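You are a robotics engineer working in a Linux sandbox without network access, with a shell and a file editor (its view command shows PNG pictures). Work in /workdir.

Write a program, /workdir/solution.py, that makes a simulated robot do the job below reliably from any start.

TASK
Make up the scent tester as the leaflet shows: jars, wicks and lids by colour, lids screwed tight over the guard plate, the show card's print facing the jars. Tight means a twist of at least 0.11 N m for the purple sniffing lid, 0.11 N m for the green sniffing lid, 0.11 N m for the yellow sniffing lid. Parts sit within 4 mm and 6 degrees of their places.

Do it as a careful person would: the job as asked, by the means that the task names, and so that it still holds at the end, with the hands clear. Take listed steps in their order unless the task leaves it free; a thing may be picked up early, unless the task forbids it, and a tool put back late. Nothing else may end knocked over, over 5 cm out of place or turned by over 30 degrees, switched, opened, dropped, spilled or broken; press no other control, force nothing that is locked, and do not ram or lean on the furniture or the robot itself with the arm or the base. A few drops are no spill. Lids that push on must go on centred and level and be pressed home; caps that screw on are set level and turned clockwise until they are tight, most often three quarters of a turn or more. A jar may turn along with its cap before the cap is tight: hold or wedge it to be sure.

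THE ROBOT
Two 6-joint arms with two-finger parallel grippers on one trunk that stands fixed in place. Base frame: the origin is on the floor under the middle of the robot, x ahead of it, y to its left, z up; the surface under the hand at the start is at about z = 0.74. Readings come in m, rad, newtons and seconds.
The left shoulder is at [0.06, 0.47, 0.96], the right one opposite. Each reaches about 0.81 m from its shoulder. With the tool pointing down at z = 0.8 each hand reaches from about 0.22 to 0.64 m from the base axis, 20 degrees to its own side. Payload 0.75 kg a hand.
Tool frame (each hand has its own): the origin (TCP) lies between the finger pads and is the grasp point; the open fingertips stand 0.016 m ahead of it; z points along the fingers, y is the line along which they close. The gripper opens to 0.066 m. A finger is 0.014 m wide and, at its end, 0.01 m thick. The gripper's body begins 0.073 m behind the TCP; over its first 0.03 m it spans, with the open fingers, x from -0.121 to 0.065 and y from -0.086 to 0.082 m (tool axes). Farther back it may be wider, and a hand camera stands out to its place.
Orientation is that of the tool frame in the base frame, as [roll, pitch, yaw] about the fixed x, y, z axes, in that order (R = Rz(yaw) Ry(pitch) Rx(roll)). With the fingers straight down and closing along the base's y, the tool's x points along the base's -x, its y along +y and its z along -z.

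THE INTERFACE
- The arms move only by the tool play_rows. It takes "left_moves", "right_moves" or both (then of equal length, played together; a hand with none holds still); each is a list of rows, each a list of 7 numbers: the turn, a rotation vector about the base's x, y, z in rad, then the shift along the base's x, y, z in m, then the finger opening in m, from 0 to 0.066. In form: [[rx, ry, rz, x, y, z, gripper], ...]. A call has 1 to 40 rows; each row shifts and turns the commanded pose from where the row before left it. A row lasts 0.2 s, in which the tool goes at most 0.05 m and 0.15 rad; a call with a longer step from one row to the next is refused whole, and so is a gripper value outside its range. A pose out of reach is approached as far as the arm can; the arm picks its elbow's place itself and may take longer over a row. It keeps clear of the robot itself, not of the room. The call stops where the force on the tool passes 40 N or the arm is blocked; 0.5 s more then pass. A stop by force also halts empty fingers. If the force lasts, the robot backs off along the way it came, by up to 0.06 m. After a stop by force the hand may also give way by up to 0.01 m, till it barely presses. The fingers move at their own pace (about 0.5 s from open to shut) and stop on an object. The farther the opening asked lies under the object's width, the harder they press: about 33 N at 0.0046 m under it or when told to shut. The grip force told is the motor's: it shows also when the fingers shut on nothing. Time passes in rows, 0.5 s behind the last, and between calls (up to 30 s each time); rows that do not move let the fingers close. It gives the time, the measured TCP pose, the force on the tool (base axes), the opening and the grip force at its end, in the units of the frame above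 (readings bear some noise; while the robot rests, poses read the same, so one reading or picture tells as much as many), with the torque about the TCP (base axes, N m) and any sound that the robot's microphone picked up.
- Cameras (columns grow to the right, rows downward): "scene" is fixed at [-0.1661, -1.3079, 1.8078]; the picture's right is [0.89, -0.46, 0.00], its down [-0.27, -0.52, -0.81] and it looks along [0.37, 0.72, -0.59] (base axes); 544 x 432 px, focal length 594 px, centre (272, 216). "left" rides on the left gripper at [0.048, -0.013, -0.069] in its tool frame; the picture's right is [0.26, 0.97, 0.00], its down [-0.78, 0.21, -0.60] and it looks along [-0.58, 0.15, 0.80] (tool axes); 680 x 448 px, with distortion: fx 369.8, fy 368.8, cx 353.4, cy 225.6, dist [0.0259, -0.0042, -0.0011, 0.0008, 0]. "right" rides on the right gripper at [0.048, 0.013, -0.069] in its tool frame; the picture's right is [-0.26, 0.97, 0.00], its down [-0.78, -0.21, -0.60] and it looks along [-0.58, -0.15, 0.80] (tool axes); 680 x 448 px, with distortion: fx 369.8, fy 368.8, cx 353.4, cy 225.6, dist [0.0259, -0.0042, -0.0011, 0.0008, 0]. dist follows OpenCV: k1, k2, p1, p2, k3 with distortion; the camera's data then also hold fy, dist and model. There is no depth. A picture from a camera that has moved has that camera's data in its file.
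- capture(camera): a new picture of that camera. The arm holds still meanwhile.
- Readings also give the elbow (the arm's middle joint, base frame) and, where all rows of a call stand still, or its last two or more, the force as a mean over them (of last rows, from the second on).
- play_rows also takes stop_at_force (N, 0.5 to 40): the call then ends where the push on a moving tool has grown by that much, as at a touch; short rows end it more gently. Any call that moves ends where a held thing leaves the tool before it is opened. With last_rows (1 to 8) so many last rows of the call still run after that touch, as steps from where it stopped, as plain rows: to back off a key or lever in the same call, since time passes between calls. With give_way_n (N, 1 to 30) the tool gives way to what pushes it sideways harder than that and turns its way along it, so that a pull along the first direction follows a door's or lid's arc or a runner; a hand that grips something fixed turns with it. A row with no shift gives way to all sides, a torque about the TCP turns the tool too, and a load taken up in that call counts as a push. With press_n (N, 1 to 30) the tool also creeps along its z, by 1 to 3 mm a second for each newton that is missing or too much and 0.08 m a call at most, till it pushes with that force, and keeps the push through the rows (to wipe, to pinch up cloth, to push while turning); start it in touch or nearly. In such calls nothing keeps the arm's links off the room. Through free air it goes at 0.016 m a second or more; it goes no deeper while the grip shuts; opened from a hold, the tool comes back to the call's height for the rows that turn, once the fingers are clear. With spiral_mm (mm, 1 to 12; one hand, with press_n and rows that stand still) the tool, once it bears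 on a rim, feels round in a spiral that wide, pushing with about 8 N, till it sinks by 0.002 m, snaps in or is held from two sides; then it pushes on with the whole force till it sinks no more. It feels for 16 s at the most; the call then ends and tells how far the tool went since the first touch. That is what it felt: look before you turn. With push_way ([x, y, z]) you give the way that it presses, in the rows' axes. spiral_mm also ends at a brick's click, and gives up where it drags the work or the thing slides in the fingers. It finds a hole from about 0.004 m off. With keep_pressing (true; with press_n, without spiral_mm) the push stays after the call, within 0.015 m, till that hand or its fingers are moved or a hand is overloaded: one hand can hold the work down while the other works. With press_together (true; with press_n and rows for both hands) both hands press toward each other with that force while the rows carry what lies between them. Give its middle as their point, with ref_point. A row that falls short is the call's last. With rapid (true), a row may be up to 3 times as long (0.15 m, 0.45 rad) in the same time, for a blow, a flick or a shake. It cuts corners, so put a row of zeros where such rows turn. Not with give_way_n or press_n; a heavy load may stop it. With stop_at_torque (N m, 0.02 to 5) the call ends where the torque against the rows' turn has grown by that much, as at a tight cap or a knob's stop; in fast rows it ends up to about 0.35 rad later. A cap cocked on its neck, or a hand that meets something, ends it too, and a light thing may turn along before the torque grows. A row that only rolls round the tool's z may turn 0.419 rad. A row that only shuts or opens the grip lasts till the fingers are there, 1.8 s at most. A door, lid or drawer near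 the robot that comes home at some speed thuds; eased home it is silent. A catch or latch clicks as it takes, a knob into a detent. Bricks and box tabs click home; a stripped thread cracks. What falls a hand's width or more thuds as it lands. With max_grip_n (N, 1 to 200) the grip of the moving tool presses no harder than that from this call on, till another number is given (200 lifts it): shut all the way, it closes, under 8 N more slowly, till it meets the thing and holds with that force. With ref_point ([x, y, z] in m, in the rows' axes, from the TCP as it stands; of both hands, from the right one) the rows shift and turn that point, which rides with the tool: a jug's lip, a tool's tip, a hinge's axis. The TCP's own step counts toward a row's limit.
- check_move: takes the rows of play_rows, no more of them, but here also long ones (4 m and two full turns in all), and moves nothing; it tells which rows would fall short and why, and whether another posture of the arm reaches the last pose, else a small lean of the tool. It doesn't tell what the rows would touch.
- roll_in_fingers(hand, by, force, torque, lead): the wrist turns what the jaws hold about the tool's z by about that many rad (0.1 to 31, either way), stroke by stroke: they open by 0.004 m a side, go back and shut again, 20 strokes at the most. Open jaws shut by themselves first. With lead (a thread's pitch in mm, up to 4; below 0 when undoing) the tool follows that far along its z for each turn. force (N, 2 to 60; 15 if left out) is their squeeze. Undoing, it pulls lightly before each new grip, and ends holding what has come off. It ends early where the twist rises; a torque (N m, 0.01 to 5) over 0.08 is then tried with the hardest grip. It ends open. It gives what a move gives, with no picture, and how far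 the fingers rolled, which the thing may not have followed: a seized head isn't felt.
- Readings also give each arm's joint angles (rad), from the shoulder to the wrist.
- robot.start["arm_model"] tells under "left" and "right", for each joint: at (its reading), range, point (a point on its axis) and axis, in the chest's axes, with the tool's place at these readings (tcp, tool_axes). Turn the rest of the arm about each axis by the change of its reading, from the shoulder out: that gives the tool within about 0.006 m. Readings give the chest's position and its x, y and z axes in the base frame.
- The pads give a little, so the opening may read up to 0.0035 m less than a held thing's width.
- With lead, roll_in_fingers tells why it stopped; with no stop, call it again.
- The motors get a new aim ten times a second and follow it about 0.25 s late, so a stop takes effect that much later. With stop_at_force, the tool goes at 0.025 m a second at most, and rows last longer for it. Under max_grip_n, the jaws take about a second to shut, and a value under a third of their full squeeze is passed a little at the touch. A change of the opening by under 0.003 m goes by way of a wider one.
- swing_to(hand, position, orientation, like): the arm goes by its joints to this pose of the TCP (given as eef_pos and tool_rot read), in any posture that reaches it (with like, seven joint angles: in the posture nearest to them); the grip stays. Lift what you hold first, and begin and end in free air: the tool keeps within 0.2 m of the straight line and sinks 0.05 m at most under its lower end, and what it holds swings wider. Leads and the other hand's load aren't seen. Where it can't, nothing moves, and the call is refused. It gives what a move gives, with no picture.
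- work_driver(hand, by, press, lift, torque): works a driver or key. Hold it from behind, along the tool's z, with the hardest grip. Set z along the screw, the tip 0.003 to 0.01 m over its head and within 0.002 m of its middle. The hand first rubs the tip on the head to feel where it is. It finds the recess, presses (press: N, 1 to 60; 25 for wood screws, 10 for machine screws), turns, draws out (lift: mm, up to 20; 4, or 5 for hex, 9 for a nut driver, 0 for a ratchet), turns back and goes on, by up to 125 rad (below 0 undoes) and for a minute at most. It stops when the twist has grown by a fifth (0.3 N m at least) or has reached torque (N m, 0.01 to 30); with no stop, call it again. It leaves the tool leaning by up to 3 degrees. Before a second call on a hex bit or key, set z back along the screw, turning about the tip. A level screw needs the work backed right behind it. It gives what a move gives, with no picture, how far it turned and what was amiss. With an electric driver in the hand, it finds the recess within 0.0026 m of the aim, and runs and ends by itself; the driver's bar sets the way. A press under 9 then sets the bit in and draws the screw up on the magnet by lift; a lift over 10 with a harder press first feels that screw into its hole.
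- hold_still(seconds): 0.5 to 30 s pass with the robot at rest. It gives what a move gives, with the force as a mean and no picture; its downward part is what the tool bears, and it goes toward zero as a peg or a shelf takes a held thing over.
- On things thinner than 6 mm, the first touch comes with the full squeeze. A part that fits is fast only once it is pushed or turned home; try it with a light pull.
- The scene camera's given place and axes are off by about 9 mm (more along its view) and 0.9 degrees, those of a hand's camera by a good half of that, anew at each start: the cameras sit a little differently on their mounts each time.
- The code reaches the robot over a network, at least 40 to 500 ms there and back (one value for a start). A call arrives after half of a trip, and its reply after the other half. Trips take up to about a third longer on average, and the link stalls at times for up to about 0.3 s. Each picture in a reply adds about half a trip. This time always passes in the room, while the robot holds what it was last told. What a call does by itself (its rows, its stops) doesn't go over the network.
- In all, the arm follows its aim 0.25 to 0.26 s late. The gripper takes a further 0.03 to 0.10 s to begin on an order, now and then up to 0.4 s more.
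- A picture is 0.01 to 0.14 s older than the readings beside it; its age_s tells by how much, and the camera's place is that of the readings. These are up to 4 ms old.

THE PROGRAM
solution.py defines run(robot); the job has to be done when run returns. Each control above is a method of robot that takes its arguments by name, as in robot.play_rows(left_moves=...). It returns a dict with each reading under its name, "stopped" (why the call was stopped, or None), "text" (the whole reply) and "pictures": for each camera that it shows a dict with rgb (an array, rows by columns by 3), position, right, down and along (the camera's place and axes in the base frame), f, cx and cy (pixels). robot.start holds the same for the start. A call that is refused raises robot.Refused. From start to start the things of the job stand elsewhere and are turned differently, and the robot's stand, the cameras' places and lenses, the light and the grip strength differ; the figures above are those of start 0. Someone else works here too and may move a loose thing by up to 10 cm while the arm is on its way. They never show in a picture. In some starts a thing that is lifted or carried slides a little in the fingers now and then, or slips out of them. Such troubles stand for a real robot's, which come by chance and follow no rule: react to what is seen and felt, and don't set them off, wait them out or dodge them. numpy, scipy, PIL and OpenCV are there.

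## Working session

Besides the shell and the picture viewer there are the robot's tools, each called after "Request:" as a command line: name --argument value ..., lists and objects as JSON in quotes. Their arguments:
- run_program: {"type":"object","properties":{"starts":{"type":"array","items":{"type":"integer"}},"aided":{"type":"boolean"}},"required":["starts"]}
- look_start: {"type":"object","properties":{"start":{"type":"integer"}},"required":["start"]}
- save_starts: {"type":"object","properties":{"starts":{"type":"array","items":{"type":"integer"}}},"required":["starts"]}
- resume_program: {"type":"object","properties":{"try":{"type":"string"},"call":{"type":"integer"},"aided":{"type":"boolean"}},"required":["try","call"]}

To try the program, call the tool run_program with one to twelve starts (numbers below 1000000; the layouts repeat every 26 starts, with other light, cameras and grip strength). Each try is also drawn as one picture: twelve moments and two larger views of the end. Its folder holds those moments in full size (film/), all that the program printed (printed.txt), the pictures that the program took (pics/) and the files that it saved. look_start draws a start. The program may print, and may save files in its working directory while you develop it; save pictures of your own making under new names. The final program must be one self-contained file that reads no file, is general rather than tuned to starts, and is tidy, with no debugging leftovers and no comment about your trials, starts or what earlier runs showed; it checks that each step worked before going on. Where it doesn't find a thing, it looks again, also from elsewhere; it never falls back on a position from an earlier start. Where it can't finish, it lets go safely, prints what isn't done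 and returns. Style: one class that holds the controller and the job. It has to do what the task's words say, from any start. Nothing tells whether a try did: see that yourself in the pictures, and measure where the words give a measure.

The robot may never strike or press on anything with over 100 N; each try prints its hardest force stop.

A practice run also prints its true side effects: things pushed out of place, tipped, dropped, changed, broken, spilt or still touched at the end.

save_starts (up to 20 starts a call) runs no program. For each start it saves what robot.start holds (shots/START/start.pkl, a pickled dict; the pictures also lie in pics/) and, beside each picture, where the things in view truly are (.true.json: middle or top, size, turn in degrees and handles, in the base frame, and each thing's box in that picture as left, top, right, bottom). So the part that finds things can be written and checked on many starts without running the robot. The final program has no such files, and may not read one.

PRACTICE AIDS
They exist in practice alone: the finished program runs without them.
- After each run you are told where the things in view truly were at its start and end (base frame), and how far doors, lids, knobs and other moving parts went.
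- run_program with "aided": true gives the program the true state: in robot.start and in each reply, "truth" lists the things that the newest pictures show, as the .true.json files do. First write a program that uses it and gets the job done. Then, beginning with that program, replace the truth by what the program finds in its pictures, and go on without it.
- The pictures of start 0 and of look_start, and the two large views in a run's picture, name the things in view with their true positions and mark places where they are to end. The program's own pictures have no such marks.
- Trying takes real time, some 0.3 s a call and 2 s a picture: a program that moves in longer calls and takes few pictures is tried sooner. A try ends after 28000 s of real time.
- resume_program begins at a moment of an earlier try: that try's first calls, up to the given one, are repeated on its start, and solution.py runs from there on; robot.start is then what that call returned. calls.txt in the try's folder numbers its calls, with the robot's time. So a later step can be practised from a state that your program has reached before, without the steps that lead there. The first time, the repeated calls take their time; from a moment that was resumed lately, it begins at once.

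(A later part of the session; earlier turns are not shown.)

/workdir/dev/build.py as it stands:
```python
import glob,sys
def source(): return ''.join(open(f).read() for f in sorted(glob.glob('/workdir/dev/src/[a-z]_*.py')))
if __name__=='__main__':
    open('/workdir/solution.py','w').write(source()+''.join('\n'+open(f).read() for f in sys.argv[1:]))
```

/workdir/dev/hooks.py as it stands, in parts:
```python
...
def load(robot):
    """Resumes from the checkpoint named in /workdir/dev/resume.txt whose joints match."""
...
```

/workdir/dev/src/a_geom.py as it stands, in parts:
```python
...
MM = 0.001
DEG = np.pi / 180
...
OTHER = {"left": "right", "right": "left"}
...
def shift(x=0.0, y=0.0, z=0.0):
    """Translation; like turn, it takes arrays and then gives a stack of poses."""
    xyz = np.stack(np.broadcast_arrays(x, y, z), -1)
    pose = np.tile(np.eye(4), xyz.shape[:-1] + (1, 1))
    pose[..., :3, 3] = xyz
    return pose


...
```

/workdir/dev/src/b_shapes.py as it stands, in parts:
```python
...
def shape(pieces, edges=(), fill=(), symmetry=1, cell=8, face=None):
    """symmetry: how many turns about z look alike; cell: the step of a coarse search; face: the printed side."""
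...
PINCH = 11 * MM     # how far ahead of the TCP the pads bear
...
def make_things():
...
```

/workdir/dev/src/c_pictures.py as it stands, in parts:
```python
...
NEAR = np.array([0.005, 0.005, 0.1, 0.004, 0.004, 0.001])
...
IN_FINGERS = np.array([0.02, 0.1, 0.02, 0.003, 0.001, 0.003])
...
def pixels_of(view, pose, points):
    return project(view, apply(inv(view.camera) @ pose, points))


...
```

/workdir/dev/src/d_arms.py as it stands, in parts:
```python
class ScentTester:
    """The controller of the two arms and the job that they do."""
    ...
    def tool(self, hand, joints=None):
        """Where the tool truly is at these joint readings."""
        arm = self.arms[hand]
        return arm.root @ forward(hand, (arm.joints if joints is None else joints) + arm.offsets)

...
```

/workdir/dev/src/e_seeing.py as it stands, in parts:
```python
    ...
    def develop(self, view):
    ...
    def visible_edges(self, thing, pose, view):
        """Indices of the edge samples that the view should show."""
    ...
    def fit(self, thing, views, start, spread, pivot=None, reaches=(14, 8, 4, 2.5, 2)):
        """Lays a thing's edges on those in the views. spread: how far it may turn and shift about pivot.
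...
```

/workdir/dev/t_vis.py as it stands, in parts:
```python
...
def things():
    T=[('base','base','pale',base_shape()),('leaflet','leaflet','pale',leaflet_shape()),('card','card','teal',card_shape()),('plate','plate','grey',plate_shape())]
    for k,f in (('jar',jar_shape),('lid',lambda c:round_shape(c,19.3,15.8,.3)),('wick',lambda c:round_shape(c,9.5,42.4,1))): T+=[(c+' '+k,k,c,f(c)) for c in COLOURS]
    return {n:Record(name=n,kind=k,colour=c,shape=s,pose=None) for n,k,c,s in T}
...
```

Request:
run_program --starts '[1,15,0]' --aided true

```text
start 1: the program ran to its end; ended at 457 s after 243 calls; force stops 0; side effects: scent wick green is still touched; picture: runs/010_start1/film.png
truly, at the start (base frame, m): tester base middle [0.417, 0.062, 0.754], turned -87.0 degrees; purple scent jar middle [0.627, 0.214, 0.77], turned -129.0 degrees; purple scent wick middle [0.534, 0.261, 0.762], turned 129.0 degrees; green scent jar middle [0.339, 0.272, 0.77], turned 177.0 degrees; green scent wick middle [0.535, 0.345, 0.762], turned 124.0 degrees; yellow scent jar middle [0.471, 0.219, 0.77], turned -62.0 degrees; yellow scent wick middle [0.412, 0.244, 0.762], turned 55.0 degrees; guard plate middle [0.607, 0.041, 0.747], turned -70.0 degrees; teal show card middle [0.601, -0.172, 0.801], turned -81.0 degrees; purple sniffing lid middle [0.429, -0.255, 0.748], turned -12.0 degrees; green sniffing lid middle [0.478, -0.131, 0.748], turned 36.0 degrees; yellow sniffing lid middle [0.361, -0.145, 0.748], turned 22.0 degrees; small left-foot grey bear slipper middle [0.387, 0.511, 0.773], turned -88.0 degrees; purple size ticket middle [0.541, 0.505, 0.767], turned -90.0 degrees; grey size ticket middle [0.577, 0.505, 0.767], turned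 -90.0 degrees; ticket holder middle [0.595, 0.505, 0.75], turned -90.0 degrees
truly, at the end (base frame, m): tester base middle [0.417, 0.062, 0.754], turned -87.0 degrees; purple scent jar middle [0.403, 0.127, 0.782], turned -177.0 degrees; green scent jar middle [0.407, 0.061, 0.782], turned 93.0 degrees; green scent wick middle [0.407, 0.061, 0.84], turned 79.0 degrees; yellow scent jar middle [0.411, -0.005, 0.782], turned -87.0 degrees; yellow scent wick middle [0.412, 0.244, 0.762], turned 55.0 degrees; guard plate middle [0.607, 0.041, 0.747], turned -70.0 degrees; teal show card middle [0.601, -0.172, 0.801], turned -81.0 degrees; purple sniffing lid middle [0.429, -0.255, 0.748], turned -12.0 degrees; green sniffing lid middle [0.478, -0.131, 0.748], turned 36.0 degrees; yellow sniffing lid middle [0.361, -0.145, 0.748], turned 22.0 degrees; card holder middle [0.602, -0.171, 0.752], turned -81.0 degrees; deep shelf board middle [0.396, -0.588, 0.753], turned -90.0 degrees; tester leaflet middle [0.825, 0.035, 0.873], turned -92.0 degrees; shallow shelf board middle [0.531, -0.588, 0.753], turned -90.0 degrees
calibrated True
missing []
green wick the green jar isn't where it was
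r, view, SEATED)
    ~~~~~~~~~~^^^^^^^^^^^^^^^^^^^
  File "solution.py", line 1214, in g
    try: r = f(self, *a, **k)
             ~^^^^^^^^^^^^^^^
  File "solution.py", line 854, in sight
    raise RuntimeError(f"the {thing.name} isn't where it was")
RuntimeError: the green jar isn't where it was

243 75 456.4

start 15: the program ran to its end; ended at 629 s after 370 calls; force stops 0; side effects: scent guard is still touched; picture: runs/010_start15/film.png
truly, at the start (base frame, m): tester base middle [0.389, 0.073, 0.754], turned -91.0 degrees; purple scent jar middle [0.614, 0.212, 0.77], turned -110.0 degrees; purple scent wick middle [0.632, 0.295, 0.762], turned 73.0 degrees; green scent jar middle [0.421, 0.279, 0.77], turned -178.0 degrees; green scent wick middle [0.723, 0.284, 0.762], turned 109.0 degrees; yellow scent jar middle [0.507, 0.206, 0.77], turned -130.0 degrees; yellow scent wick middle [0.477, 0.325, 0.762], turned -105.0 degrees; guard plate middle [0.604, 0.071, 0.747], turned 108.0 degrees; teal show card middle [0.577, -0.214, 0.801], turned -92.0 degrees; purple sniffing lid middle [0.483, -0.206, 0.748], turned 108.0 degrees; green sniffing lid middle [0.511, -0.045, 0.748], turned 82.0 degrees; yellow sniffing lid middle [0.391, -0.178, 0.748], turned -103.0 degrees; small left-foot grey bear slipper middle [0.387, 0.511, 0.773], turned -88.0 degrees; purple size ticket middle [0.541, 0.505, 0.767], turned -90.0 degrees; grey size ticket middle [0.577, 0.505, 0.767], turned -90.0 degrees; pink size ticket middle [0.613, 0.505, 0.767], turned -90.0 degrees
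truly, at the end (base frame, m): tester base middle [0.389, 0.072, 0.754], turned -91.0 degrees; purple scent jar middle [0.382, 0.138, 0.782], turned -91.0 degrees; purple scent wick middle [0.381, 0.139, 0.788], turned 59.0 degrees; green scent jar middle [0.38, 0.072, 0.782], turned 89.0 degrees; yellow scent jar middle [0.378, 0.006, 0.782], turned 179.0 degrees; guard plate middle [0.38, 0.072, 0.817], turned 88.0 degrees; teal show card middle [0.577, -0.214, 0.801], turned -92.0 degrees; purple sniffing lid middle [0.483, -0.206, 0.748], turned 108.0 degrees; green sniffing lid middle [0.511, -0.045, 0.748], turned 82.0 degrees; yellow sniffing lid middle [0.391, -0.178, 0.748], turned -103.0 degrees; deep shelf board middle [0.396, -0.588, 0.753], turned -90.0 degrees; card holder middle [0.578, -0.214, 0.752], turned -92.0 degrees; small left-foot grey bear slipper middle [0.387, 0.511, 0.773], turned -88.0 degrees; purple size ticket middle [0.541, 0.505, 0.767], turned -90.0 degrees; tester leaflet middle [0.785, -0.046, 0.873], turned -91.0 degrees; shallow shelf board middle [0.531, -0.588, 0.753], turned -90.0 degrees
calibrated True
missing []
plate the plate won't go into its place

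         ~~~~~~~^^^^^^^^^^^^^
  File "solution.py", line 1188, in bring
    return self.fit_in(plan.hand)
           ~~~~~~~~~~~^^^^^^^^^^^
  File "solution.py", line 1175, in fit_in
    raise RuntimeError(f"the {thing.name} won't go into its place")
RuntimeError: the plate won't go into its place

370 99 628.7

start 0: the program ran to its end; ended at 754 s after 313 calls; force stops 1, the hardest at 44 N; side effects: none; picture: runs/010_start0/film.png
truly, at the start (base frame, m): tester base middle [0.45, -0.097, 0.754], turned -103.0 degrees; purple scent jar middle [0.62, 0.035, 0.77], turned 151.0 degrees; purple scent wick middle [0.658, 0.201, 0.762], turned -153.0 degrees; green scent jar middle [0.417, 0.098, 0.77], turned 68.0 degrees; green scent wick middle [0.693, 0.093, 0.762], turned -21.0 degrees; yellow scent jar middle [0.499, 0.128, 0.77], turned 97.0 degrees; yellow scent wick middle [0.486, 0.188, 0.762], turned 163.0 degrees; guard plate middle [0.623, -0.122, 0.747], turned -72.0 degrees; teal show card middle [0.625, -0.375, 0.801], turned -106.0 degrees; purple sniffing lid middle [0.481, -0.365, 0.748], turned 87.0 degrees; green sniffing lid middle [0.472, -0.256, 0.748], turned 76.0 degrees; yellow sniffing lid middle [0.366, -0.322, 0.748], turned 116.0 degrees; small left-foot grey bear slipper middle [0.387, 0.361, 0.773], turned -88.0 degrees; purple size ticket middle [0.541, 0.355, 0.767], turned -90.0 degrees; grey size ticket middle [0.577, 0.355, 0.767], turned -90.0 degrees; small right-foot purple rabbit slipper middle [0.387, 0.458, 0.768], turned 85.0 degrees
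truly, at the end (base frame, m): tester base middle [0.389, -0.044, 0.754], turned -83.0 degrees; purple scent jar middle [0.372, 0.02, 0.782], turned -173.0 degrees; green scent jar middle [0.372, -0.047, 0.787], turned 7.0 degrees; yellow scent jar middle [0.388, -0.111, 0.782], turned 7.0 degrees; guard plate middle [0.623, -0.122, 0.747], turned -72.0 degrees; teal show card middle [0.625, -0.375, 0.801], turned -106.0 degrees; purple sniffing lid middle [0.481, -0.365, 0.748], turned 87.0 degrees; green sniffing lid middle [0.472, -0.256, 0.748], turned 76.0 degrees; yellow sniffing lid middle [0.366, -0.322, 0.748], turned 116.0 degrees; grey size ticket middle [0.577, 0.355, 0.767], turned -90.0 degrees; small left-foot grey bear slipper middle [0.387, 0.361, 0.773], turned -88.0 degrees; ticket holder middle [0.595, 0.355, 0.75], turned -90.0 degrees; pink size ticket middle [0.613, 0.355, 0.767], turned -90.0 degrees; black size ticket middle [0.649, 0.355, 0.767], turned -90.0 degrees; tester leaflet middle [0.819, -0.165, 0.873], turned -91.0 degrees; small right-foot purple rabbit slipper middle [0.387, 0.458, 0.768], turned 85.0 degrees
calibrated True
missing []
plate the left arm was stopped: stopped in row 10 (left hand): the force on the tool passed its limit at 44 N (the readings are from after the stop); the commanded pose is now the measured one
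, line 546, in play
    raise RuntimeError(f"the {hand} arm was stopped: {self.reply['stopped']}")
RuntimeError: the left arm was stopped: stopped in row 10 (left hand): the force on the tool passed its limit at 44 N (the readings are from after the stop); the commanded pose is now the measured one

313 73 753.7
```

```bash
cd /workdir/runs; cut -c1-175 010_start15/log.txt | sed -n '1,110p'
```

```text
   1 p0      4.0 travel right r[ -0.4   1.8   0.2] t[  -4.0    0.9  -10.6] q[  0.25  -0.55   2.18  -0.00   1.48   0.25]
   2 p0      6.7 travel left r[  0.3   1.3  -0.3] t[  -4.2    0.6   -2.9] q[  1.02   0.33   1.31  -0.06   1.40   0.44]
   3 p1      6.7 see_base left True share 0.14 met 46 n6
   4 p1     12.1 travel left r[ -0.1  -1.4   0.8] t[   0.8    1.8   -2.0] q[  0.42   0.12   2.04   0.60   0.78  -2.16]
   5 p2     12.1 see_base left True share 0.11 met 30 n8
   6 p2     16.8 travel left r[  0.5  -0.7  -0.7] t[  -0.8    5.4    6.3] q[  0.45   0.87   0.75   0.44   1.88  -1.23]
   7 p3     16.8 see_base left True share 0.83 met 485 n2
   8 p3     23.8 travel left r[  0.2   1.0   1.9] t[   4.5   -1.8   -5.0] q[  1.35   0.09   2.17  -0.84   0.65   2.23]
   9 p4     23.8 see_base left True share 0.96 met 647 n2
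  10 p4     28.2 travel left r[  1.5   0.4   0.5] t[  -0.4   -2.4   -4.2] q[  0.82  -0.14   2.42   0.11   0.34  -0.46]
  11 p5     28.2 see_base left True share 0.94 met 620 n2
  12 p5     32.6 travel left r[ -1.2   3.1  -2.6] t[  -6.7    1.1    4.3] q[  1.09   0.81   0.71  -0.46   1.90  -1.07]
  13 p6     32.6 see_base left True share 0.96 met 494 n2
  14 p6     37.9 travel left r[ -3.0  -0.2  -2.3] t[   0.5    0.1   14.4] q[  0.61   0.84   0.67   0.51   1.91   0.84]
  15 p7     37.9 see_base left True share 0.95 met 477 n2
  16 p7     41.7 travel left r[ -0.0   0.8   0.3] t[  -0.7   -2.5   -1.8] q[  1.35   0.70   1.12  -0.47   1.49   1.90]
  17 p8     41.7 see_base left True share 0.95 met 581 n2
  17 p8     41.7 solve_calibration [  1.94   1.25   1.81   2.11   3.81   1.15   0.97   3.01]
  18 p8     46.4 travel left r[  1.3   2.0   0.1] t[   0.1    3.4  -12.5] q[  0.25  -0.57   2.18   0.06   1.52   0.27]
  19 p8     49.2 travel right r[  0.7  -0.3   0.0] t[   2.1   -0.3    3.6] q[  0.92   0.11   1.64  -0.04   1.31   0.33]
  20 p9     49.2 see_base right False share 0.12 met 49 n6
  21 p9     52.3 travel right r[  0.2   0.4   0.3] t[   1.1    1.2    2.3] q[  0.54  -0.01   1.71   0.04   1.52   0.44]
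  22 p10    52.3 see_base right False share 0.18 met 59 n6
  23 p10    55.5 travel right r[  0.0  -1.6  -0.5] t[   1.9    2.3    4.9] q[  0.50   0.35   1.33   0.06   1.34  -0.31]
  24 p11    55.5 see_base right False share 0.55 met 133 n6
  25 p11    59.8 travel right r[  0.4   1.5   0.3] t[   0.4   -3.4    0.8] q[  0.63   0.45   1.16  -0.16   1.45   1.14]
  26 p12    59.8 see_base right False share 0.15 met 29 n6
  27 p12    63.8 travel right r[ -0.9   0.9  -0.0] t[   0.1    3.3  -11.2] q[  0.23  -0.56   2.18   0.01   1.50   0.23]
  28 p12    67.0 travel left r[ -0.4  -0.3  -0.3] t[  -2.5    2.3    9.0] q[  1.02   0.36   1.30  -0.00   1.43   0.45]
  29 p13    67.0 see_base left True share 0.14 met 64 n6
  30 p13    72.8 travel left r[ -0.1  -1.3   0.7] t[   4.8   -3.1   -1.6] q[  0.41   0.10   2.06   0.60   0.77  -2.18]
  31 p14    72.8 see_base left True share 0.10 met 44 n8
  32 p14    80.5 travel left r[ -0.1   0.0   1.2] t[   4.8   -0.0    6.0] q[  1.35   0.12   2.17  -0.85   0.63   2.27]
  33 p15    80.5 see_base left True share 0.95 met 633 n2
  34 p15    87.8 travel left r[  1.7  -1.6   0.6] t[   0.1    2.9   -0.5] q[  0.48   0.81   0.78   0.37   1.82  -1.60]
  35 p16    87.8 see_base left True share 0.82 met 457 n2
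  36 p16    91.7 travel left r[  1.5   1.1   1.3] t[   1.4   -4.2   -7.5] q[  0.82  -0.16   2.43   0.10   0.34  -0.46]
  37 p17    91.7 see_base left True share 0.92 met 617 n2
  38 p17    96.9 travel left r[ -5.4   1.3  -4.0] t[  -4.4   -0.1   16.4] q[  0.62   0.86   0.64   0.47   1.91   0.88]
  39 p18    96.9 see_base left True share 0.95 met 435 n2
  40 p18   102.4 travel left r[ -0.9  -0.4  -0.2] t[  -1.5   -0.3    5.7] q[  1.09   0.79   0.75  -0.42   1.89  -1.12]
  41 p19   102.4 see_base left True share 0.96 met 472 n2
  42 p19   108.4 travel left r[ -0.5   1.7   0.3] t[   2.1   -1.6   -2.2] q[  1.36   0.70   1.12  -0.48   1.50   1.92]
  43 p20   108.4 see_base left True share 0.94 met 572 n2
  43 p20   108.4 solve_calibration [  2.13   1.35   1.97   2.20   4.72   1.09   1.41   1.08]
  44 p20   113.2 travel left r[  1.5   2.2  -0.5] t[   3.4    0.6   -7.7] q[  0.24  -0.58   2.21   0.07   1.51   0.26]
  45 p20   116.1 travel right r[  0.5  -0.3  -0.1] t[   3.8   -6.0    9.2] q[  0.93   0.13   1.64  -0.03   1.29   0.34]
  46 p21   116.1 see_base right False share 0.25 met 52 n6
  47 p21   119.5 travel right r[ -0.0   0.1   0.3] t[   1.4    0.2   -4.7] q[  0.53  -0.01   1.69   0.04   1.55   0.44]
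  48 p22   119.5 see_base right False share 0.21 met 57 n6
  49 p22   122.8 travel right r[  0.2  -1.2  -0.7] t[   0.3   -3.4    8.6] q[  0.51   0.36   1.32   0.05   1.33  -0.30]
  50 p23   122.8 see_base right False share 0.54 met 126 n6
  51 p23   127.1 travel right r[  0.4   1.3  -0.0] t[  -0.4    0.3    0.7] q[  0.62   0.45   1.17  -0.15   1.45   1.13]
  52 p24   127.1 see_base right False share 0.17 met 34 n6
  53 p24   130.9 travel right r[ -0.9   0.8  -0.0] t[   2.5   -0.2   -9.3] q[  0.25  -0.56   2.19   0.01   1.50   0.25]
  54 p24   134.4 travel left r[ -0.2   0.1  -0.2] t[  -1.5    2.5   11.2] q[  1.02   0.36   1.32  -0.01   1.42   0.45]
  55 p25   134.4 see_base left True share 0.14 met 64 n6
  56 p25   140.2 travel left r[  0.0  -1.9   0.6] t[   0.9   -0.8   -1.0] q[  0.41   0.12   2.04   0.60   0.78  -2.17]
  57 p26   140.2 see_base left True share 0.21 met 71 n8
  58 p26   147.9 travel left r[  1.2   0.1   1.4] t[   7.1    1.6   -4.9] q[  1.36   0.09   2.17  -0.83   0.63   2.26]
  59 p27   147.9 see_base left True share 0.95 met 631 n2
  60 p27   154.8 travel left r[  1.0  -1.6  -0.4] t[  -2.9    0.4    9.3] q[  0.43   0.87   0.76   0.45   1.89  -1.26]
  61 p28   154.8 see_base left True share 0.13 met 54 n8
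  62 p28   159.8 travel left r[  1.1   1.0   1.4] t[   4.0    1.0   -6.2] q[  0.84  -0.15   2.42   0.06   0.34  -0.41]
  63 p29   159.8 see_base left True share 0.92 met 621 n2
  64 p29   164.4 travel left r[ -0.9   0.9  -1.0] t[  -5.5    1.1    7.9] q[  1.09   0.80   0.73  -0.43   1.89  -1.11]
  65 p30   164.4 see_base left True share 0.96 met 483 n2
  66 p30   169.8 travel left r[ -2.3   0.2  -2.0] t[  -1.1   -1.8    9.6] q[  0.60   0.84   0.67   0.51   1.91   0.82]
  67 p31   169.8 see_base left True share 0.95 met 480 n2
  68 p31   173.4 travel left r[ -0.4   0.6   0.3] t[   1.5   -2.6   -0.5] q[  1.35   0.70   1.12  -0.47   1.50   1.90]
  69 p32   173.4 see_base left True share 0.95 met 574 n2
  69 p32   173.4 solve_calibration [  1.51   1.51   1.73   1.58   4.36   0.79   0.60   2.00]
  70 p32   178.2 travel left r[  1.3   1.8   0.0] t[   2.8   -2.4   -7.6] q[  0.23  -0.58   2.21   0.06   1.51   0.24]
  71 p32   181.1 travel right r[  0.4  -0.2   0.2] t[   0.8   -4.0    8.8] q[  0.92   0.13   1.64  -0.03   1.29   0.33]
  72 p33   181.1 see_base right True share 0.30 met 72 n6
  73 p33   186.3 travel right r[  2.1  -2.1  -0.8] t[   3.7    4.7    9.7] q[  0.61   0.82   0.97   0.48   1.36  -1.89]
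  74 p34   186.3 see_base right True share 0.11 met 47 n8
  75 p34   194.8 travel right r[ -0.5   0.8  -2.0] t[   3.0   -2.8    2.9] q[  1.45   0.93   0.71  -0.59   1.40   1.79]
  76 p35   194.8 see_base right True share 0.93 met 596 n2
  77 p35   200.7 travel right r[  1.0  -2.2  -0.1] t[   1.6   -0.4    2.5] q[  1.36   0.73   0.99  -0.67   1.48  -0.81]
  78 p36   200.7 see_base right True share 0.93 met 494 n2
  79 p36   204.6 travel right r[  0.0  -0.4   0.3] t[  -0.5    4.8   -4.1] q[  0.82   0.28   1.86   0.41   0.60  -1.26]
  80 p37   204.6 see_base right True share 0.91 met 579 n2
  80 p37   204.6 solve_calibration [  1.51   1.51   1.73   1.58   4.36   0.79   0.59   2.00   9.43   2.85   1.66   1.83   1.90]
  81 p37   208.9 travel right r[ -0.1   0.7   1.6] t[   0.5   -1.4    6.9] q[  0.88   0.84   0.83   0.34   1.38   0.43]
  82 p38   208.9 see_base right True share 0.94 met 557 n2
  82 p38   208.9 solve_calibration [  1.51   1.51   1.73   1.58   4.36   0.79   0.59   2.00   9.33   5.03   1.37   1.69   1.38   2.61]
  83 p38   213.2 travel right r[ -0.8   0.8  -0.3] t[   2.0   -6.7   -2.1] q[  1.40   0.44   1.65  -0.75   0.68   1.89]
  84 p39   213.2 see_base right True share 0.93 met 621 n2
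  84 p39   213.2 solve_calibration [  1.51   1.51   1.73   1.58   4.36   0.79   0.59   2.00   9.37   5.16   1.58   1.69   1.37   2.42   1.01]
  85 p39   217.3 travel right r[  0.0  -1.4  -0.4] t[   1.3    0.6   -2.3] q[  1.37   0.53   1.39  -0.56   1.12   0.45]
  86 p40   217.3 see_base right True share 0.94 met 606 n2
  86 p40   217.3 solve_calibration [  1.51   1.51   1.73   1.58   4.36   0.79   0.59   2.00   9.30   5.34   1.53   1.55   1.39   2.52   1.01   1.18]
  87 p40   222.8 travel right r[ -0.2   1.1   0.2] t[  -2.7    3.3  -14.8] q[  0.26  -0.55   2.17  -0.05   1.52   0.23]
  88 p40   226.3 travel left r[ -0.2  -0.1  -0.3] t[   2.3    8.6    9.5] q[  1.02   0.37   1.29  -0.00   1.43   0.46]
  90 p41   228.6 travel left r[ -0.3  -0.0  -0.0] t[   2.1   -1.5    0.4] q[  0.69   0.16   1.49   0.10   1.61   0.62]
  92 p42   231.2 travel left r[  0.2  -0.7   0.7] t[   1.2    1.2    5.4] q[  0.63   0.53   1.04   0.08   1.47  -0.15]
  94 p43   234.7 travel left r[ -1.1   0.3  -0.4] t[   0.5   -0.7    2.5] q[  0.72   0.72   0.71  -0.12   1.71   1.24]
  96 p44   238.3 travel left r[  1.4   1.7  -0.4] t[   1.5    3.4   -9.5] q[  0.24  -0.56   2.19   0.07   1.52   0.27]
  97 p44   241.2 travel right r[  0.3  -0.2   0.6] t[  -0.6    0.5    8.3] q[  0.94   0.15   1.62  -0.09   1.30   0.32]
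  99 p45   243.6 travel right r[  0.4  -0.2   0.3] t[   2.3   -3.6    1.3] q[  0.57   0.03   1.68  -0.01   1.54   0.44]
 101 p46   246.2 travel right r[  0.0  -0.9  -0.6] t[  -1.5   -1.2    3.6] q[  0.54   0.38   1.29  -0.00   1.36  -0.31]
 103 p47   249.7 travel right r[  0.7   1.2   0.1] t[   1.7   -0.3    2.4] q[  0.63   0.47   1.14  -0.21   1.47   1.11]
 104 p48   249.7 locate card True [584.99 -213.15 744.71] -91
 104 p48   249.7 locate leaflet True [697.39 -44.85 742.59] -91
 104 p48   249.7 locate purple jar True [621.37 213.70 739.89] 70
 104 p48   249.7 locate green jar True [427.54 280.89 740.45] 2
 104 p48   249.7 locate yellow jar True [513.36 208.36 740.16] -40
 104 p48   249.7 locate purple lid True [487.94 -205.22 739.90] -17
 104 p48   249.7 locate green lid True [516.93 -43.91 739.63] 39
```

View /workdir/runs/010_start0/film.png

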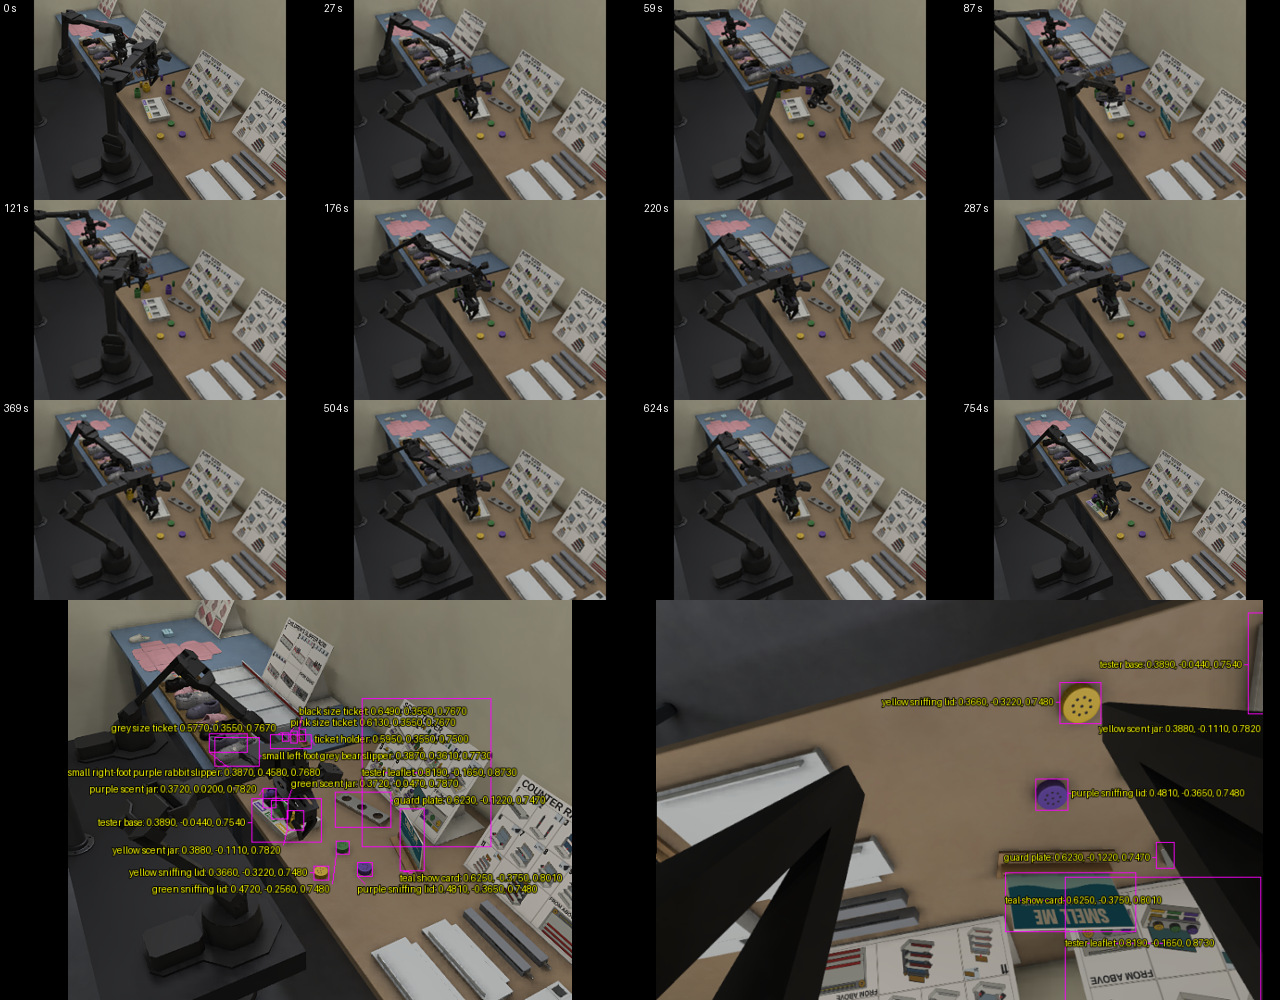

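```bash
cd /workdir/runs; sq(){ sed -E 's/ +/ /g; s/\[ /[/g'; }; tail -n 34 010_start0/log.txt | grep -v '^  File\|^    ' | sq | cut -c1-150 | head -14; echo; grep -n 'plan\|lower\|!!' 010_start0/log.txt | sq | cut -c1-100; echo; sed -n '/plan ======== plate/,$p' 010_start15/log.txt | sq | cut -c1-140 | head -34
```

```text
 295 p70 693.2 fingers 66.0 -> 66.2 0.1N
 296 p71 693.2 sight base share 0.98 met 65 n1 r[0.0 0.0 0.1] t[-0.4 -0.4 -0.2]
CHECKPOINT yellow wick 296
 296 p71 693.2 plan ======== plate left cost inf final True tilt 41 w 8 sq False
 297 p71 724.8 travel left r[-7.4 -3.2 -2.0] t[84.4 -117.4 -4.2] q[0.94 1.22 0.45 -0.38 0.96 2.79]
 298 p72 724.8 sight plate share 0.86 met 81 n1 r[-0.0 0.1 -0.1] t[-0.1 -0.2 -0.1]
 308 p72 746.3 settle r[2.6 25.5 33.4] t[70.9 -71.6 -20.4]
 309 p73 746.3 sight plate share 0.97 met 215 n1 r[0.1 -0.1 0.0] t[0.7 1.0 1.0]
 310 p73 748.5 slide r[-0.0 23.7 36.8] t[87.7 -77.1 -30.8] F[10.30 -8.00 12.90] M[0.84 1.07 0.36]
 STOP 313 stopped in row 10 (left hand): the force on the tool passed its limit at 44 N (the readings are from after the stop); the commanded pose is 
!! 313 settle the left arm was stopped: stopped in row 10 (left hand): the force on the tool passed its limit at 44 N (the readings are from after the
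Traceback (most recent call last):
RuntimeError: the left arm was stopped: stopped in row 10 (left hand): the force on the tool passed its limit at 44 N (the readings are from after the


60: 52 p24 132.2 plan ======== purple jar left cost 4.1 final True tilt 45 w 40 sq True
85: 89 p30 223.4 lower True 0.7
93: 95 p31 232.1 plan ======== green jar left cost 4.5 final True tilt 30 w 29 sq True
116: 127 p37 315.3 lower True 0.6
124: 133 p38 323.7 plan ======== yellow jar left cost 5.5 final False tilt 8 w 40 sq True
142: 153 p42 381.9 plan ======== yellow jar left cost 5.3 final False tilt 15 w 40 sq True
160: 174 p46 441.5 plan ======== yellow jar left cost 7.8 final True tilt 45 w 29 sq True
177: 195 p50 512.0 lower True 0.9
185: 201 p51 520.3 plan ======== purple wick left cost 2.7 final True tilt 23 w 19 sq True
212: 232 p57 573.7 lower True -0.2
219: 238 p58 582.9 plan ======== green wick left cost 5.8 final True tilt 52 w 19 sq True
247: 267 p64 632.8 lower True -1.3
254: 273 p65 641.2 plan ======== yellow wick left cost 4.6 final True tilt 45 w 19 sq True
277: 290 p70 684.8 lower True -1.7
284: 296 p71 693.2 plan ======== plate left cost inf final True tilt 41 w 8 sq False
291:!! 313 settle the left arm was stopped: stopped in row 10 (left hand): the force on the tool pas
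297: self.pick(plan.hand, thing, plan.grasp)

 268 p82 504.5 plan ======== plate left cost 2.6 final True tilt 23 w 49 sq True
 269 p82 509.0 travel left r[0.1 -0.7 0.5] t[3.7 -1.4 2.7] q[0.46 1.01 0.82 0.37 1.09 -0.90]
 270 p83 509.0 sight plate share 0.87 met 266 n1 r[-0.2 0.0 0.0] t[0.1 -0.2 0.6]
 272 p83 512.1 settle r[-0.0 -0.5 -0.1] t[0.2 -0.4 0.7]
 273 p84 512.1 sight plate share 0.85 met 268 n1 r[0.1 0.1 0.0] t[0.4 -0.9 0.1]
 274 p84 513.9 slide r[0.1 0.3 -0.1] t[-0.1 0.8 -0.5] F[-12.90 6.00 3.50] M[0.07 0.24 -0.08]
 277 p84 517.6 settle r[0.2 0.3 0.0] t[-0.2 0.9 -1.3]
 278 p84 518.9 fingers 0.0 -> 48.7 30.7N
 279 p84 520.5 slide r[-0.2 -0.4 0.1] t[0.2 0.0 3.2] F[16.70 -8.80 -5.80] M[0.10 -0.03 0.00]
 280 p84 524.4 travel left r[0.6 -0.1 0.8] t[-1.7 1.9 -5.0] q[0.66 0.46 1.73 0.52 0.81 -1.24]
 281 p85 524.4 measure_held share 0.87 met 261 n1 r[-0.2 0.1 -0.2] t[1.2 0.2 0.7]
 281 p85 524.4 sight base share 0.79 met 67 n2 r[-0.2 -0.1 0.2] t[0.4 -0.2 0.5]
 281 p85 524.4 sight purple jar share 0.00 met 0 n3 r[-0.0 -0.0 0.0] t[0.0 0.0 0.0] seat r[0.4 0.5 179.6] t[-65.4 -8.3 12.3]
 281 p85 524.4 sight green jar share 0.00 met 0 n4 r[0.0 -0.0 -0.0] t[0.0 0.0 0.0] seat r[0.1 -0.4 0.1] t[1.1 -10.0 11.9]
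 281 p85 524.4 sight yellow jar share 0.00 met 0 n5 r[-0.0 0.0 -0.0] t[0.0 0.0 0.0] seat r[0.2 -0.3 0.0] t[66.9 -10.2 11.9]
 286 p85 531.2 settle r[-0.1 -0.3 -0.2] t[-0.2 -0.1 -0.7]
 287 p86 531.2 measure_held share 0.86 met 231 n1 r[-0.1 -0.0 0.1] t[-0.0 -0.0 0.1]
 287 p86 531.2 sight base share 1.00 met 146 n2 r[0.1 -0.1 -0.3] t[-0.4 -0.5 -0.6]
 287 p86 531.2 sight purple jar share 0.00 met 0 n3 r[0.0 0.0 -0.0] t[0.0 0.0 0.0] seat r[0.4 0.5 179.6] t[-65.4 -8.3 12.3]
 287 p86 531.2 sight green jar share 0.00 met 0 n4 r[-0.0 -0.0 0.0] t[0.0 0.0 0.0] seat r[0.1 -0.4 0.1] t[1.1 -10.0 11.9]
 287 p86 531.2 sight yellow jar share 0.00 met 0 n5 r[0.0 0.0 0.0] t[0.0 0.0 0.0] seat r[0.2 -0.3 0.0] t[66.9 -10.2 11.9]
 292 p86 537.9 settle r[-0.2 0.1 0.1] t[-0.7 -0.1 -1.5]
 293 p87 537.9 measure_held share 0.87 met 241 n1 r[0.0 0.0 -0.0] t[0.0 0.0 -0.0]
 293 p87 537.9 sight base share 0.99 met 145 n2 r[0.1 0.0 -0.0] t[0.0 0.2 -0.2]
 293 p87 537.9 sight purple jar share 0.00 met 0 n3 r[0.0 0.0 -0.0] t[0.0 0.0 0.0] seat r[0.4 0.5 179.6] t[-65.4 -8.3 12.3]
 293 p87 537.9 sight green jar share 0.00 met 0 n4 r[0.0 -0.0 -0.0] t[0.0 0.0 0.0] seat r[0.1 -0.4 0.1] t[1.1 -10.0 11.9]
 293 p87 537.9 sight yellow jar share 0.00 met 0 n5 r[0.0 0.0 0.0] t[0.0 0.0 0.0] seat r[0.2 -0.3 0.0] t[66.9 -10.2 11.9]
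 298 p87 544.4 settle r[-0.3 -0.2 0.2] t[0.1 -0.6 0.5]
 299 p88 544.4 measure_held share 0.88 met 234 n1 r[-0.1 -0.0 0.0] t[0.0 -0.0 0.0]
 299 p88 544.4 sight base share 0.99 met 138 n2 r[-0.0 -0.1 0.0] t[0.1 -0.1 0.3]
 299 p88 544.4 sight purple jar share 0.00 met 0 n3 r[-0.0 0.0 -0.0] t[0.0 0.0 0.0] seat r[0.4 0.5 179.6] t[-65.4 -8.3 12.3]
 299 p88 544.4 sight green jar share 0.00 met 0 n4 r[-0.0 -0.0 -0.0] t[0.0 0.0 0.0] seat r[0.1 -0.4 0.1] t[1.1 -10.0 11.9]
 299 p88 544.4 sight yellow jar share 0.00 met 0 n5 r[-0.0 -0.0 0.0] t[0.0 0.0 0.0] seat r[0.2 -0.3 0.0] t[66.9 -10.2 11.9]
 302 p88 548.4 settle r[-0.0 -0.4 0.1] t[0.1 0.4 0.1]
```

```bash
cd /workdir/runs; sq(){ sed -E 's/ +/ /g; s/\[ /[/g'; }; sed -n '/plan ======== plate/,$p' 010_start15/log.txt | grep 'slide\|lower' | sq | cut -c1-120 | head -14; echo; sed -n '/plan ======== green jar/,/plan ======== yellow jar/p' 010_start15/log.txt | sq | cut -c1-135;  sed -n '/plan ======== green wick/,$p' 010_start1/log.txt | sq | cut -c1-135 | tail -n +8 | head -12; ls 010_start15/pics | tail -3
```

```text
 274 p84 513.9 slide r[0.1 0.3 -0.1] t[-0.1 0.8 -0.5] F[-12.90 6.00 3.50] M[0.07 0.24 -0.08]
 279 p84 520.5 slide r[-0.2 -0.4 0.1] t[0.2 0.0 3.2] F[16.70 -8.80 -5.80] M[0.10 -0.03 0.00]
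 303 p88 550.0 slide r[0.4 0.4 -0.1] t[-1.7 1.9 -7.1] F[-1.90 3.20 11.30] M[0.41 0.33 -0.18]
 303 p88 550.0 lower False 18.3
 305 p88 552.2 slide r[-0.3 0.0 -0.0] t[-0.2 -0.2 0.5] F[5.90 -5.20 -6.20] M[-0.06 -0.16 0.11]
 313 p90 560.7 slide r[0.0 -0.4 -0.1] t[0.6 -0.5 0.9] F[0.60 -1.00 2.50] M[0.11 0.20 -0.09]
 314 p90 562.1 slide r[0.3 -0.1 -0.1] t[-0.5 0.4 -4.8] F[-2.40 3.20 13.10] M[0.22 0.33 -0.13]
 315 p90 563.5 slide r[0.7 -0.1 -0.4] t[-1.0 1.6 -10.0] F[-4.30 6.00 20.30] M[0.25 0.48 -0.07]
 316 p90 565.3 slide r[1.3 -0.0 -0.3] t[-1.1 2.1 -15.3] F[-8.00 11.70 27.40] M[0.16 0.49 -0.04]
 316 p90 565.3 lower False 2.4
 318 p90 567.9 slide r[-0.1 -0.5 -0.3] t[-1.1 -0.3 0.5] F[1.30 -0.40 -6.30] M[-0.06 -0.19 0.11]
 326 p92 576.4 slide r[0.8 0.3 -0.2] t[-1.7 2.2 -8.4] F[-6.60 5.00 12.30] M[0.29 0.36 -0.12]
 326 p92 576.4 lower False 19.8
 328 p92 578.7 slide r[-0.2 -0.3 -0.3] t[-0.3 -0.1 1.1] F[-0.70 -0.90 -7.30] M[-0.07 -0.19 0.17]

 133 p53 309.2 plan ======== green jar left cost 1.0 final True tilt 0 w 40 sq True
 134 p53 313.2 travel left r[0.3 -0.2 0.3] t[-0.7 0.7 1.3] q[0.46 0.42 1.80 0.06 0.96 0.51]
 135 p54 313.2 sight green jar share 0.74 met 95 n1 r[0.0 -0.1 0.3] t[0.2 -0.0 0.1]
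 136 p54 315.0 settle r[0.1 0.0 0.1] t[-0.1 0.1 0.3]
 137 p55 315.0 sight green jar share 0.88 met 115 n1 r[0.0 -0.1 -0.0] t[0.3 0.0 -0.3]
 138 p55 316.7 slide r[0.2 0.0 -0.2] t[0.3 -0.2 0.3] F[1.40 -1.00 3.70] M[0.14 0.25 -0.07]
 138 p55 316.7 settle r[0.2 0.0 -0.2] t[0.3 -0.1 -0.7]
 139 p55 318.4 fingers 0.0 -> 38.9 31.0N
 140 p55 320.0 slide r[0.0 -0.0 -0.1] t[1.0 0.2 -1.4] F[0.30 -0.30 -5.30] M[-0.07 -0.24 0.03]
 141 p55 326.1 travel left r[-0.2 -1.4 0.1] t[0.7 -0.3 5.0] q[0.86 0.72 1.27 0.06 1.20 -0.71]
 142 p56 326.1 measure_held share 0.73 met 72 n31 r[-0.6 -0.4 0.2] t[-0.5 0.3 0.4]
 142 p56 326.1 sight base share 0.97 met 139 n32 r[0.0 0.0 -0.2] t[-0.6 -0.1 0.4]
 147 p56 334.7 settle r[-0.4 -0.4 0.0] t[1.4 0.1 1.0]
 148 p57 334.7 measure_held share 0.67 met 66 n31 r[-0.0 0.0 0.1] t[-0.0 0.0 0.0]
 148 p57 334.7 sight base share 0.97 met 148 n32 r[0.0 0.1 0.0] t[-0.0 -0.1 -0.1]
 153 p57 343.3 settle r[0.2 0.1 0.2] t[0.0 0.4 -1.8]
 154 p58 343.3 measure_held share 0.70 met 69 n31 r[-0.0 -0.1 -0.0] t[-0.1 0.0 0.0]
 154 p58 343.3 sight base share 0.91 met 147 n32 r[0.0 -0.0 0.0] t[-0.2 -0.1 0.1]
 155 p58 346.6 slide r[0.5 0.2 -0.1] t[0.2 -0.4 -2.1] F[-2.40 3.90 2.20] M[-0.10 -0.08 -0.03]
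 156 p58 348.0 slide r[0.4 0.2 -0.1] t[-0.5 0.8 -3.4] F[-5.80 8.20 3.50] M[0.13 0.17 0.01]
 156 p58 348.0 lower True 0.4
 158 p58 350.2 fingers 54.9 -> 55.0 0.0N
 159 p58 351.7 slide r[0.1 -0.1 -0.0] t[0.2 0.7 -1.1] F[1.70 -1.30 -5.00] M[-0.13 -0.19 0.01]
 160 p58 353.1 slide r[0.1 -0.1 0.0] t[0.3 0.7 -0.5] F[-0.40 -1.60 -5.10] M[-0.16 -0.20 0.00]
 161 p58 354.3 fingers 66.0 -> 65.5 0.0N
 162 p59 354.3 sight base share 0.96 met 238 n1 r[-0.1 -0.0 0.2] t[0.1 0.2 -0.1]
 162 p59 354.3 sight green jar share 0.78 met 81 n2 r[-0.1 0.2 -0.1] t[-0.7 0.2 -0.7] seat r[0.0 -0.4 -0.0] t[0.9 -9.9 11.8]
CHECKPOINT green jar 162
 162 p59 354.3 plan ======== yellow jar left cost 1.2 final True tilt 0 w 40 sq True
 234 p73 443.6 fingers 0.0 -> 17.3 30.0N
 235 p73 445.3 slide r[-0.1 -0.4 -0.1] t[0.8 0.3 0.4] F[-0.60 0.20 -5.80] M[-0.11 -0.23 0.00]
 236 p73 449.5 travel left r[0.0 -0.5 0.1] t[1.6 0.3 1.8] q[0.86 0.62 1.27 0.03 1.12 -0.11]
 237 p74 449.5 measure_held share 1.00 met 22 n1 r[-0.0 -0.3 -0.0] t[-0.3 0.0 0.4]
 237 p74 449.5 sight base share 0.91 met 201 n2 r[-0.0 -0.0 -0.1] t[0.2 -0.3 0.0]
 237 p74 449.5 sight green jar share 0.67 met 45 n3 r[0.1 -0.1 0.0] t[0.1 0.1 0.0] seat r[0.0 -0.3 -0.4] t[0.8 -9.9 11.8]
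 242 p74 456.4 settle r[0.1 0.2 -0.3] t[-1.0 -0.3 -0.1]
 243 p75 456.4 measure_held share 0.94 met 16 n1 r[0.2 -0.7 -0.0] t[0.1 0.1 -0.1]
 243 p75 456.4 sight base share 0.92 met 206 n2 r[0.0 -0.1 0.0] t[0.8 0.3 -0.0]
 243 p75 456.4 locate green jar False [410.70 65.64 751.72] -86
!! 243 sight the green jar isn't where it was
Traceback (most recent call last):
405_left.png
411_left.json
411_left.png
```

```bash
cd /workdir/dev; cat > rv.py <<'E'
import build,pickle,glob,sys,time
exec(build.source())
np.set_printoptions(linewidth=200,formatter={'float':lambda v:'%6.2f'%v})
def st(v): return 'r[%5.1f %5.1f %5.1f] t[%6.1f %6.1f %6.1f]' % (*(v[:3] / DEG), *(v[3:] / MM))
THINGS=make_things()
def state(arms,poses,seats):
    j=ScentTester.__new__(ScentTester); j.things={n:Record(**vars(t)) for n,t in THINGS.items()}
    for n,t in j.things.items(): t.pose=poses.get(n); t.seat=seats.get(n)
    j.arms={h:Record(**a) for h,a in arms.items()}
    for a in j.arms.values(): a.held=j.things[a.held] if a.held else None
    return j
def ck(run,tag):
    c=pickle.load(open('/workdir/runs/%s/ck_%s.pkl'%(run,tag),'rb')); return state(c['arms'],{n:v[0] for n,v in c['things'].items()},{n:v[1] for n,v in c['things'].items()})
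def view(run,p):
    d=pickle.load(open('/workdir/runs/%s/v/%03d.pkl'%(run,p),'rb')); j=state(d['arms'],d['poses'],d['seats'])
    F=[f for f in sorted(glob.glob('/workdir/runs/%s/pics/*.png'%run),key=lambda f:int(f.split('/')[-1].split('_')[0])) if '/000_' not in f]
    N=len(glob.glob('/workdir/runs/%s/v/*.pkl'%run))
    w=Record(hand=d['hand'],raw=cv2.imread(F[len(F)-N+p-1])[...,::-1].copy(),joints=d['joints'],distortion=d['distortion'],focal=d['focal'],centre=d['centre']); j.develop(w); return j,w
def draw(j,w,fits=(),z=2,names=()):
    im=cv2.resize((255*np.clip(w.rgb[...,::-1]/230,0,1)**.7).astype(np.uint8),None,fx=z,fy=z,interpolation=cv2.INTER_CUBIC)
    for c in cv2.findContours(cv2.resize((w.open>.5).astype(np.uint8),None,fx=z,fy=z),cv2.RETR_LIST,cv2.CHAIN_APPROX_NONE)[0]: cv2.polylines(im,[c],True,(255,200,0),1)
    dot=lambda u,c:cv2.circle(im,tuple(int(16*((a+.5)*z-.5)) for a in u),20,c,-1,cv2.LINE_AA,4)
    for t,f in list(fits)+[(j.things[n],None) for n in names]:
        P=t.pose if f is None else f.pose; i=j.visible_edges(t,P,w); ok=set()
        if f is not None and f.expected:
            k=0
            for tr in f.traces:
                if tr[0] is w: ok=set(tr[4][abs(f.miss[k:k+len(tr[4])])<1])
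                k+=len(tr[4])
        for a,u in zip(i,pixels_of(w,P,t.shape.edges.point[i])): dot(u,(0,255,0) if a in ok else (0,0,255))
    return im
def auto(run,p,z=2,crop=None,extra=()):
    j,w=view(run,p); fits=[]; h=w.hand
    for a in j.arms.values():
        if a.held: fits.append((a.held,j.fit(a.held,[w],a.held.pose,IN_FINGERS*(1 if a is j.arms[h] else 2),j.tool(h if a is j.arms[h] else OTHER[h])@shift(z=PINCH))))
    for n in ['base']+list(extra):
        if j.things[n].pose is not None: fits.append((j.things[n],j.fit(j.things[n],[w],j.things[n].pose,NEAR)))
    print(run,p,[(t.name,round(f.share,2),f.met) for t,f in fits]); im=draw(j,w,fits,z)
    return im if crop is None else im[crop[2]*z:crop[3]*z,crop[0]*z:crop[1]*z]
def sheet(ims,cols=2):
    ims=ims+[0*ims[0]]*(-len(ims)%cols); cv2.imwrite('/tmp/o.png',np.vstack([np.hstack(ims[i:i+cols]) for i in range(0,len(ims),cols)]))
E
python3 -c "
from rv import *
c=(130,560,0,400)
sheet([auto('010_start15',58,2,c),auto('010_start15',88,2,c),auto('010_start1',75,2,c,['green jar']),auto('010_start15',82,2,c,['yellow jar'])])"
```

```text
010_start15 58 [('green jar', 0.7, 69), ('base', 0.91, 147)]
010_start15 88 [('plate', 0.88, 234), ('base', 0.99, 137)]
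010_start1 75 [('green wick', 0.94, 16), ('base', 0.92, 206), ('green jar', 0.49, 31)]
010_start15 82 [('base', 0.82, 144), ('yellow jar', 0.76, 59)]
```

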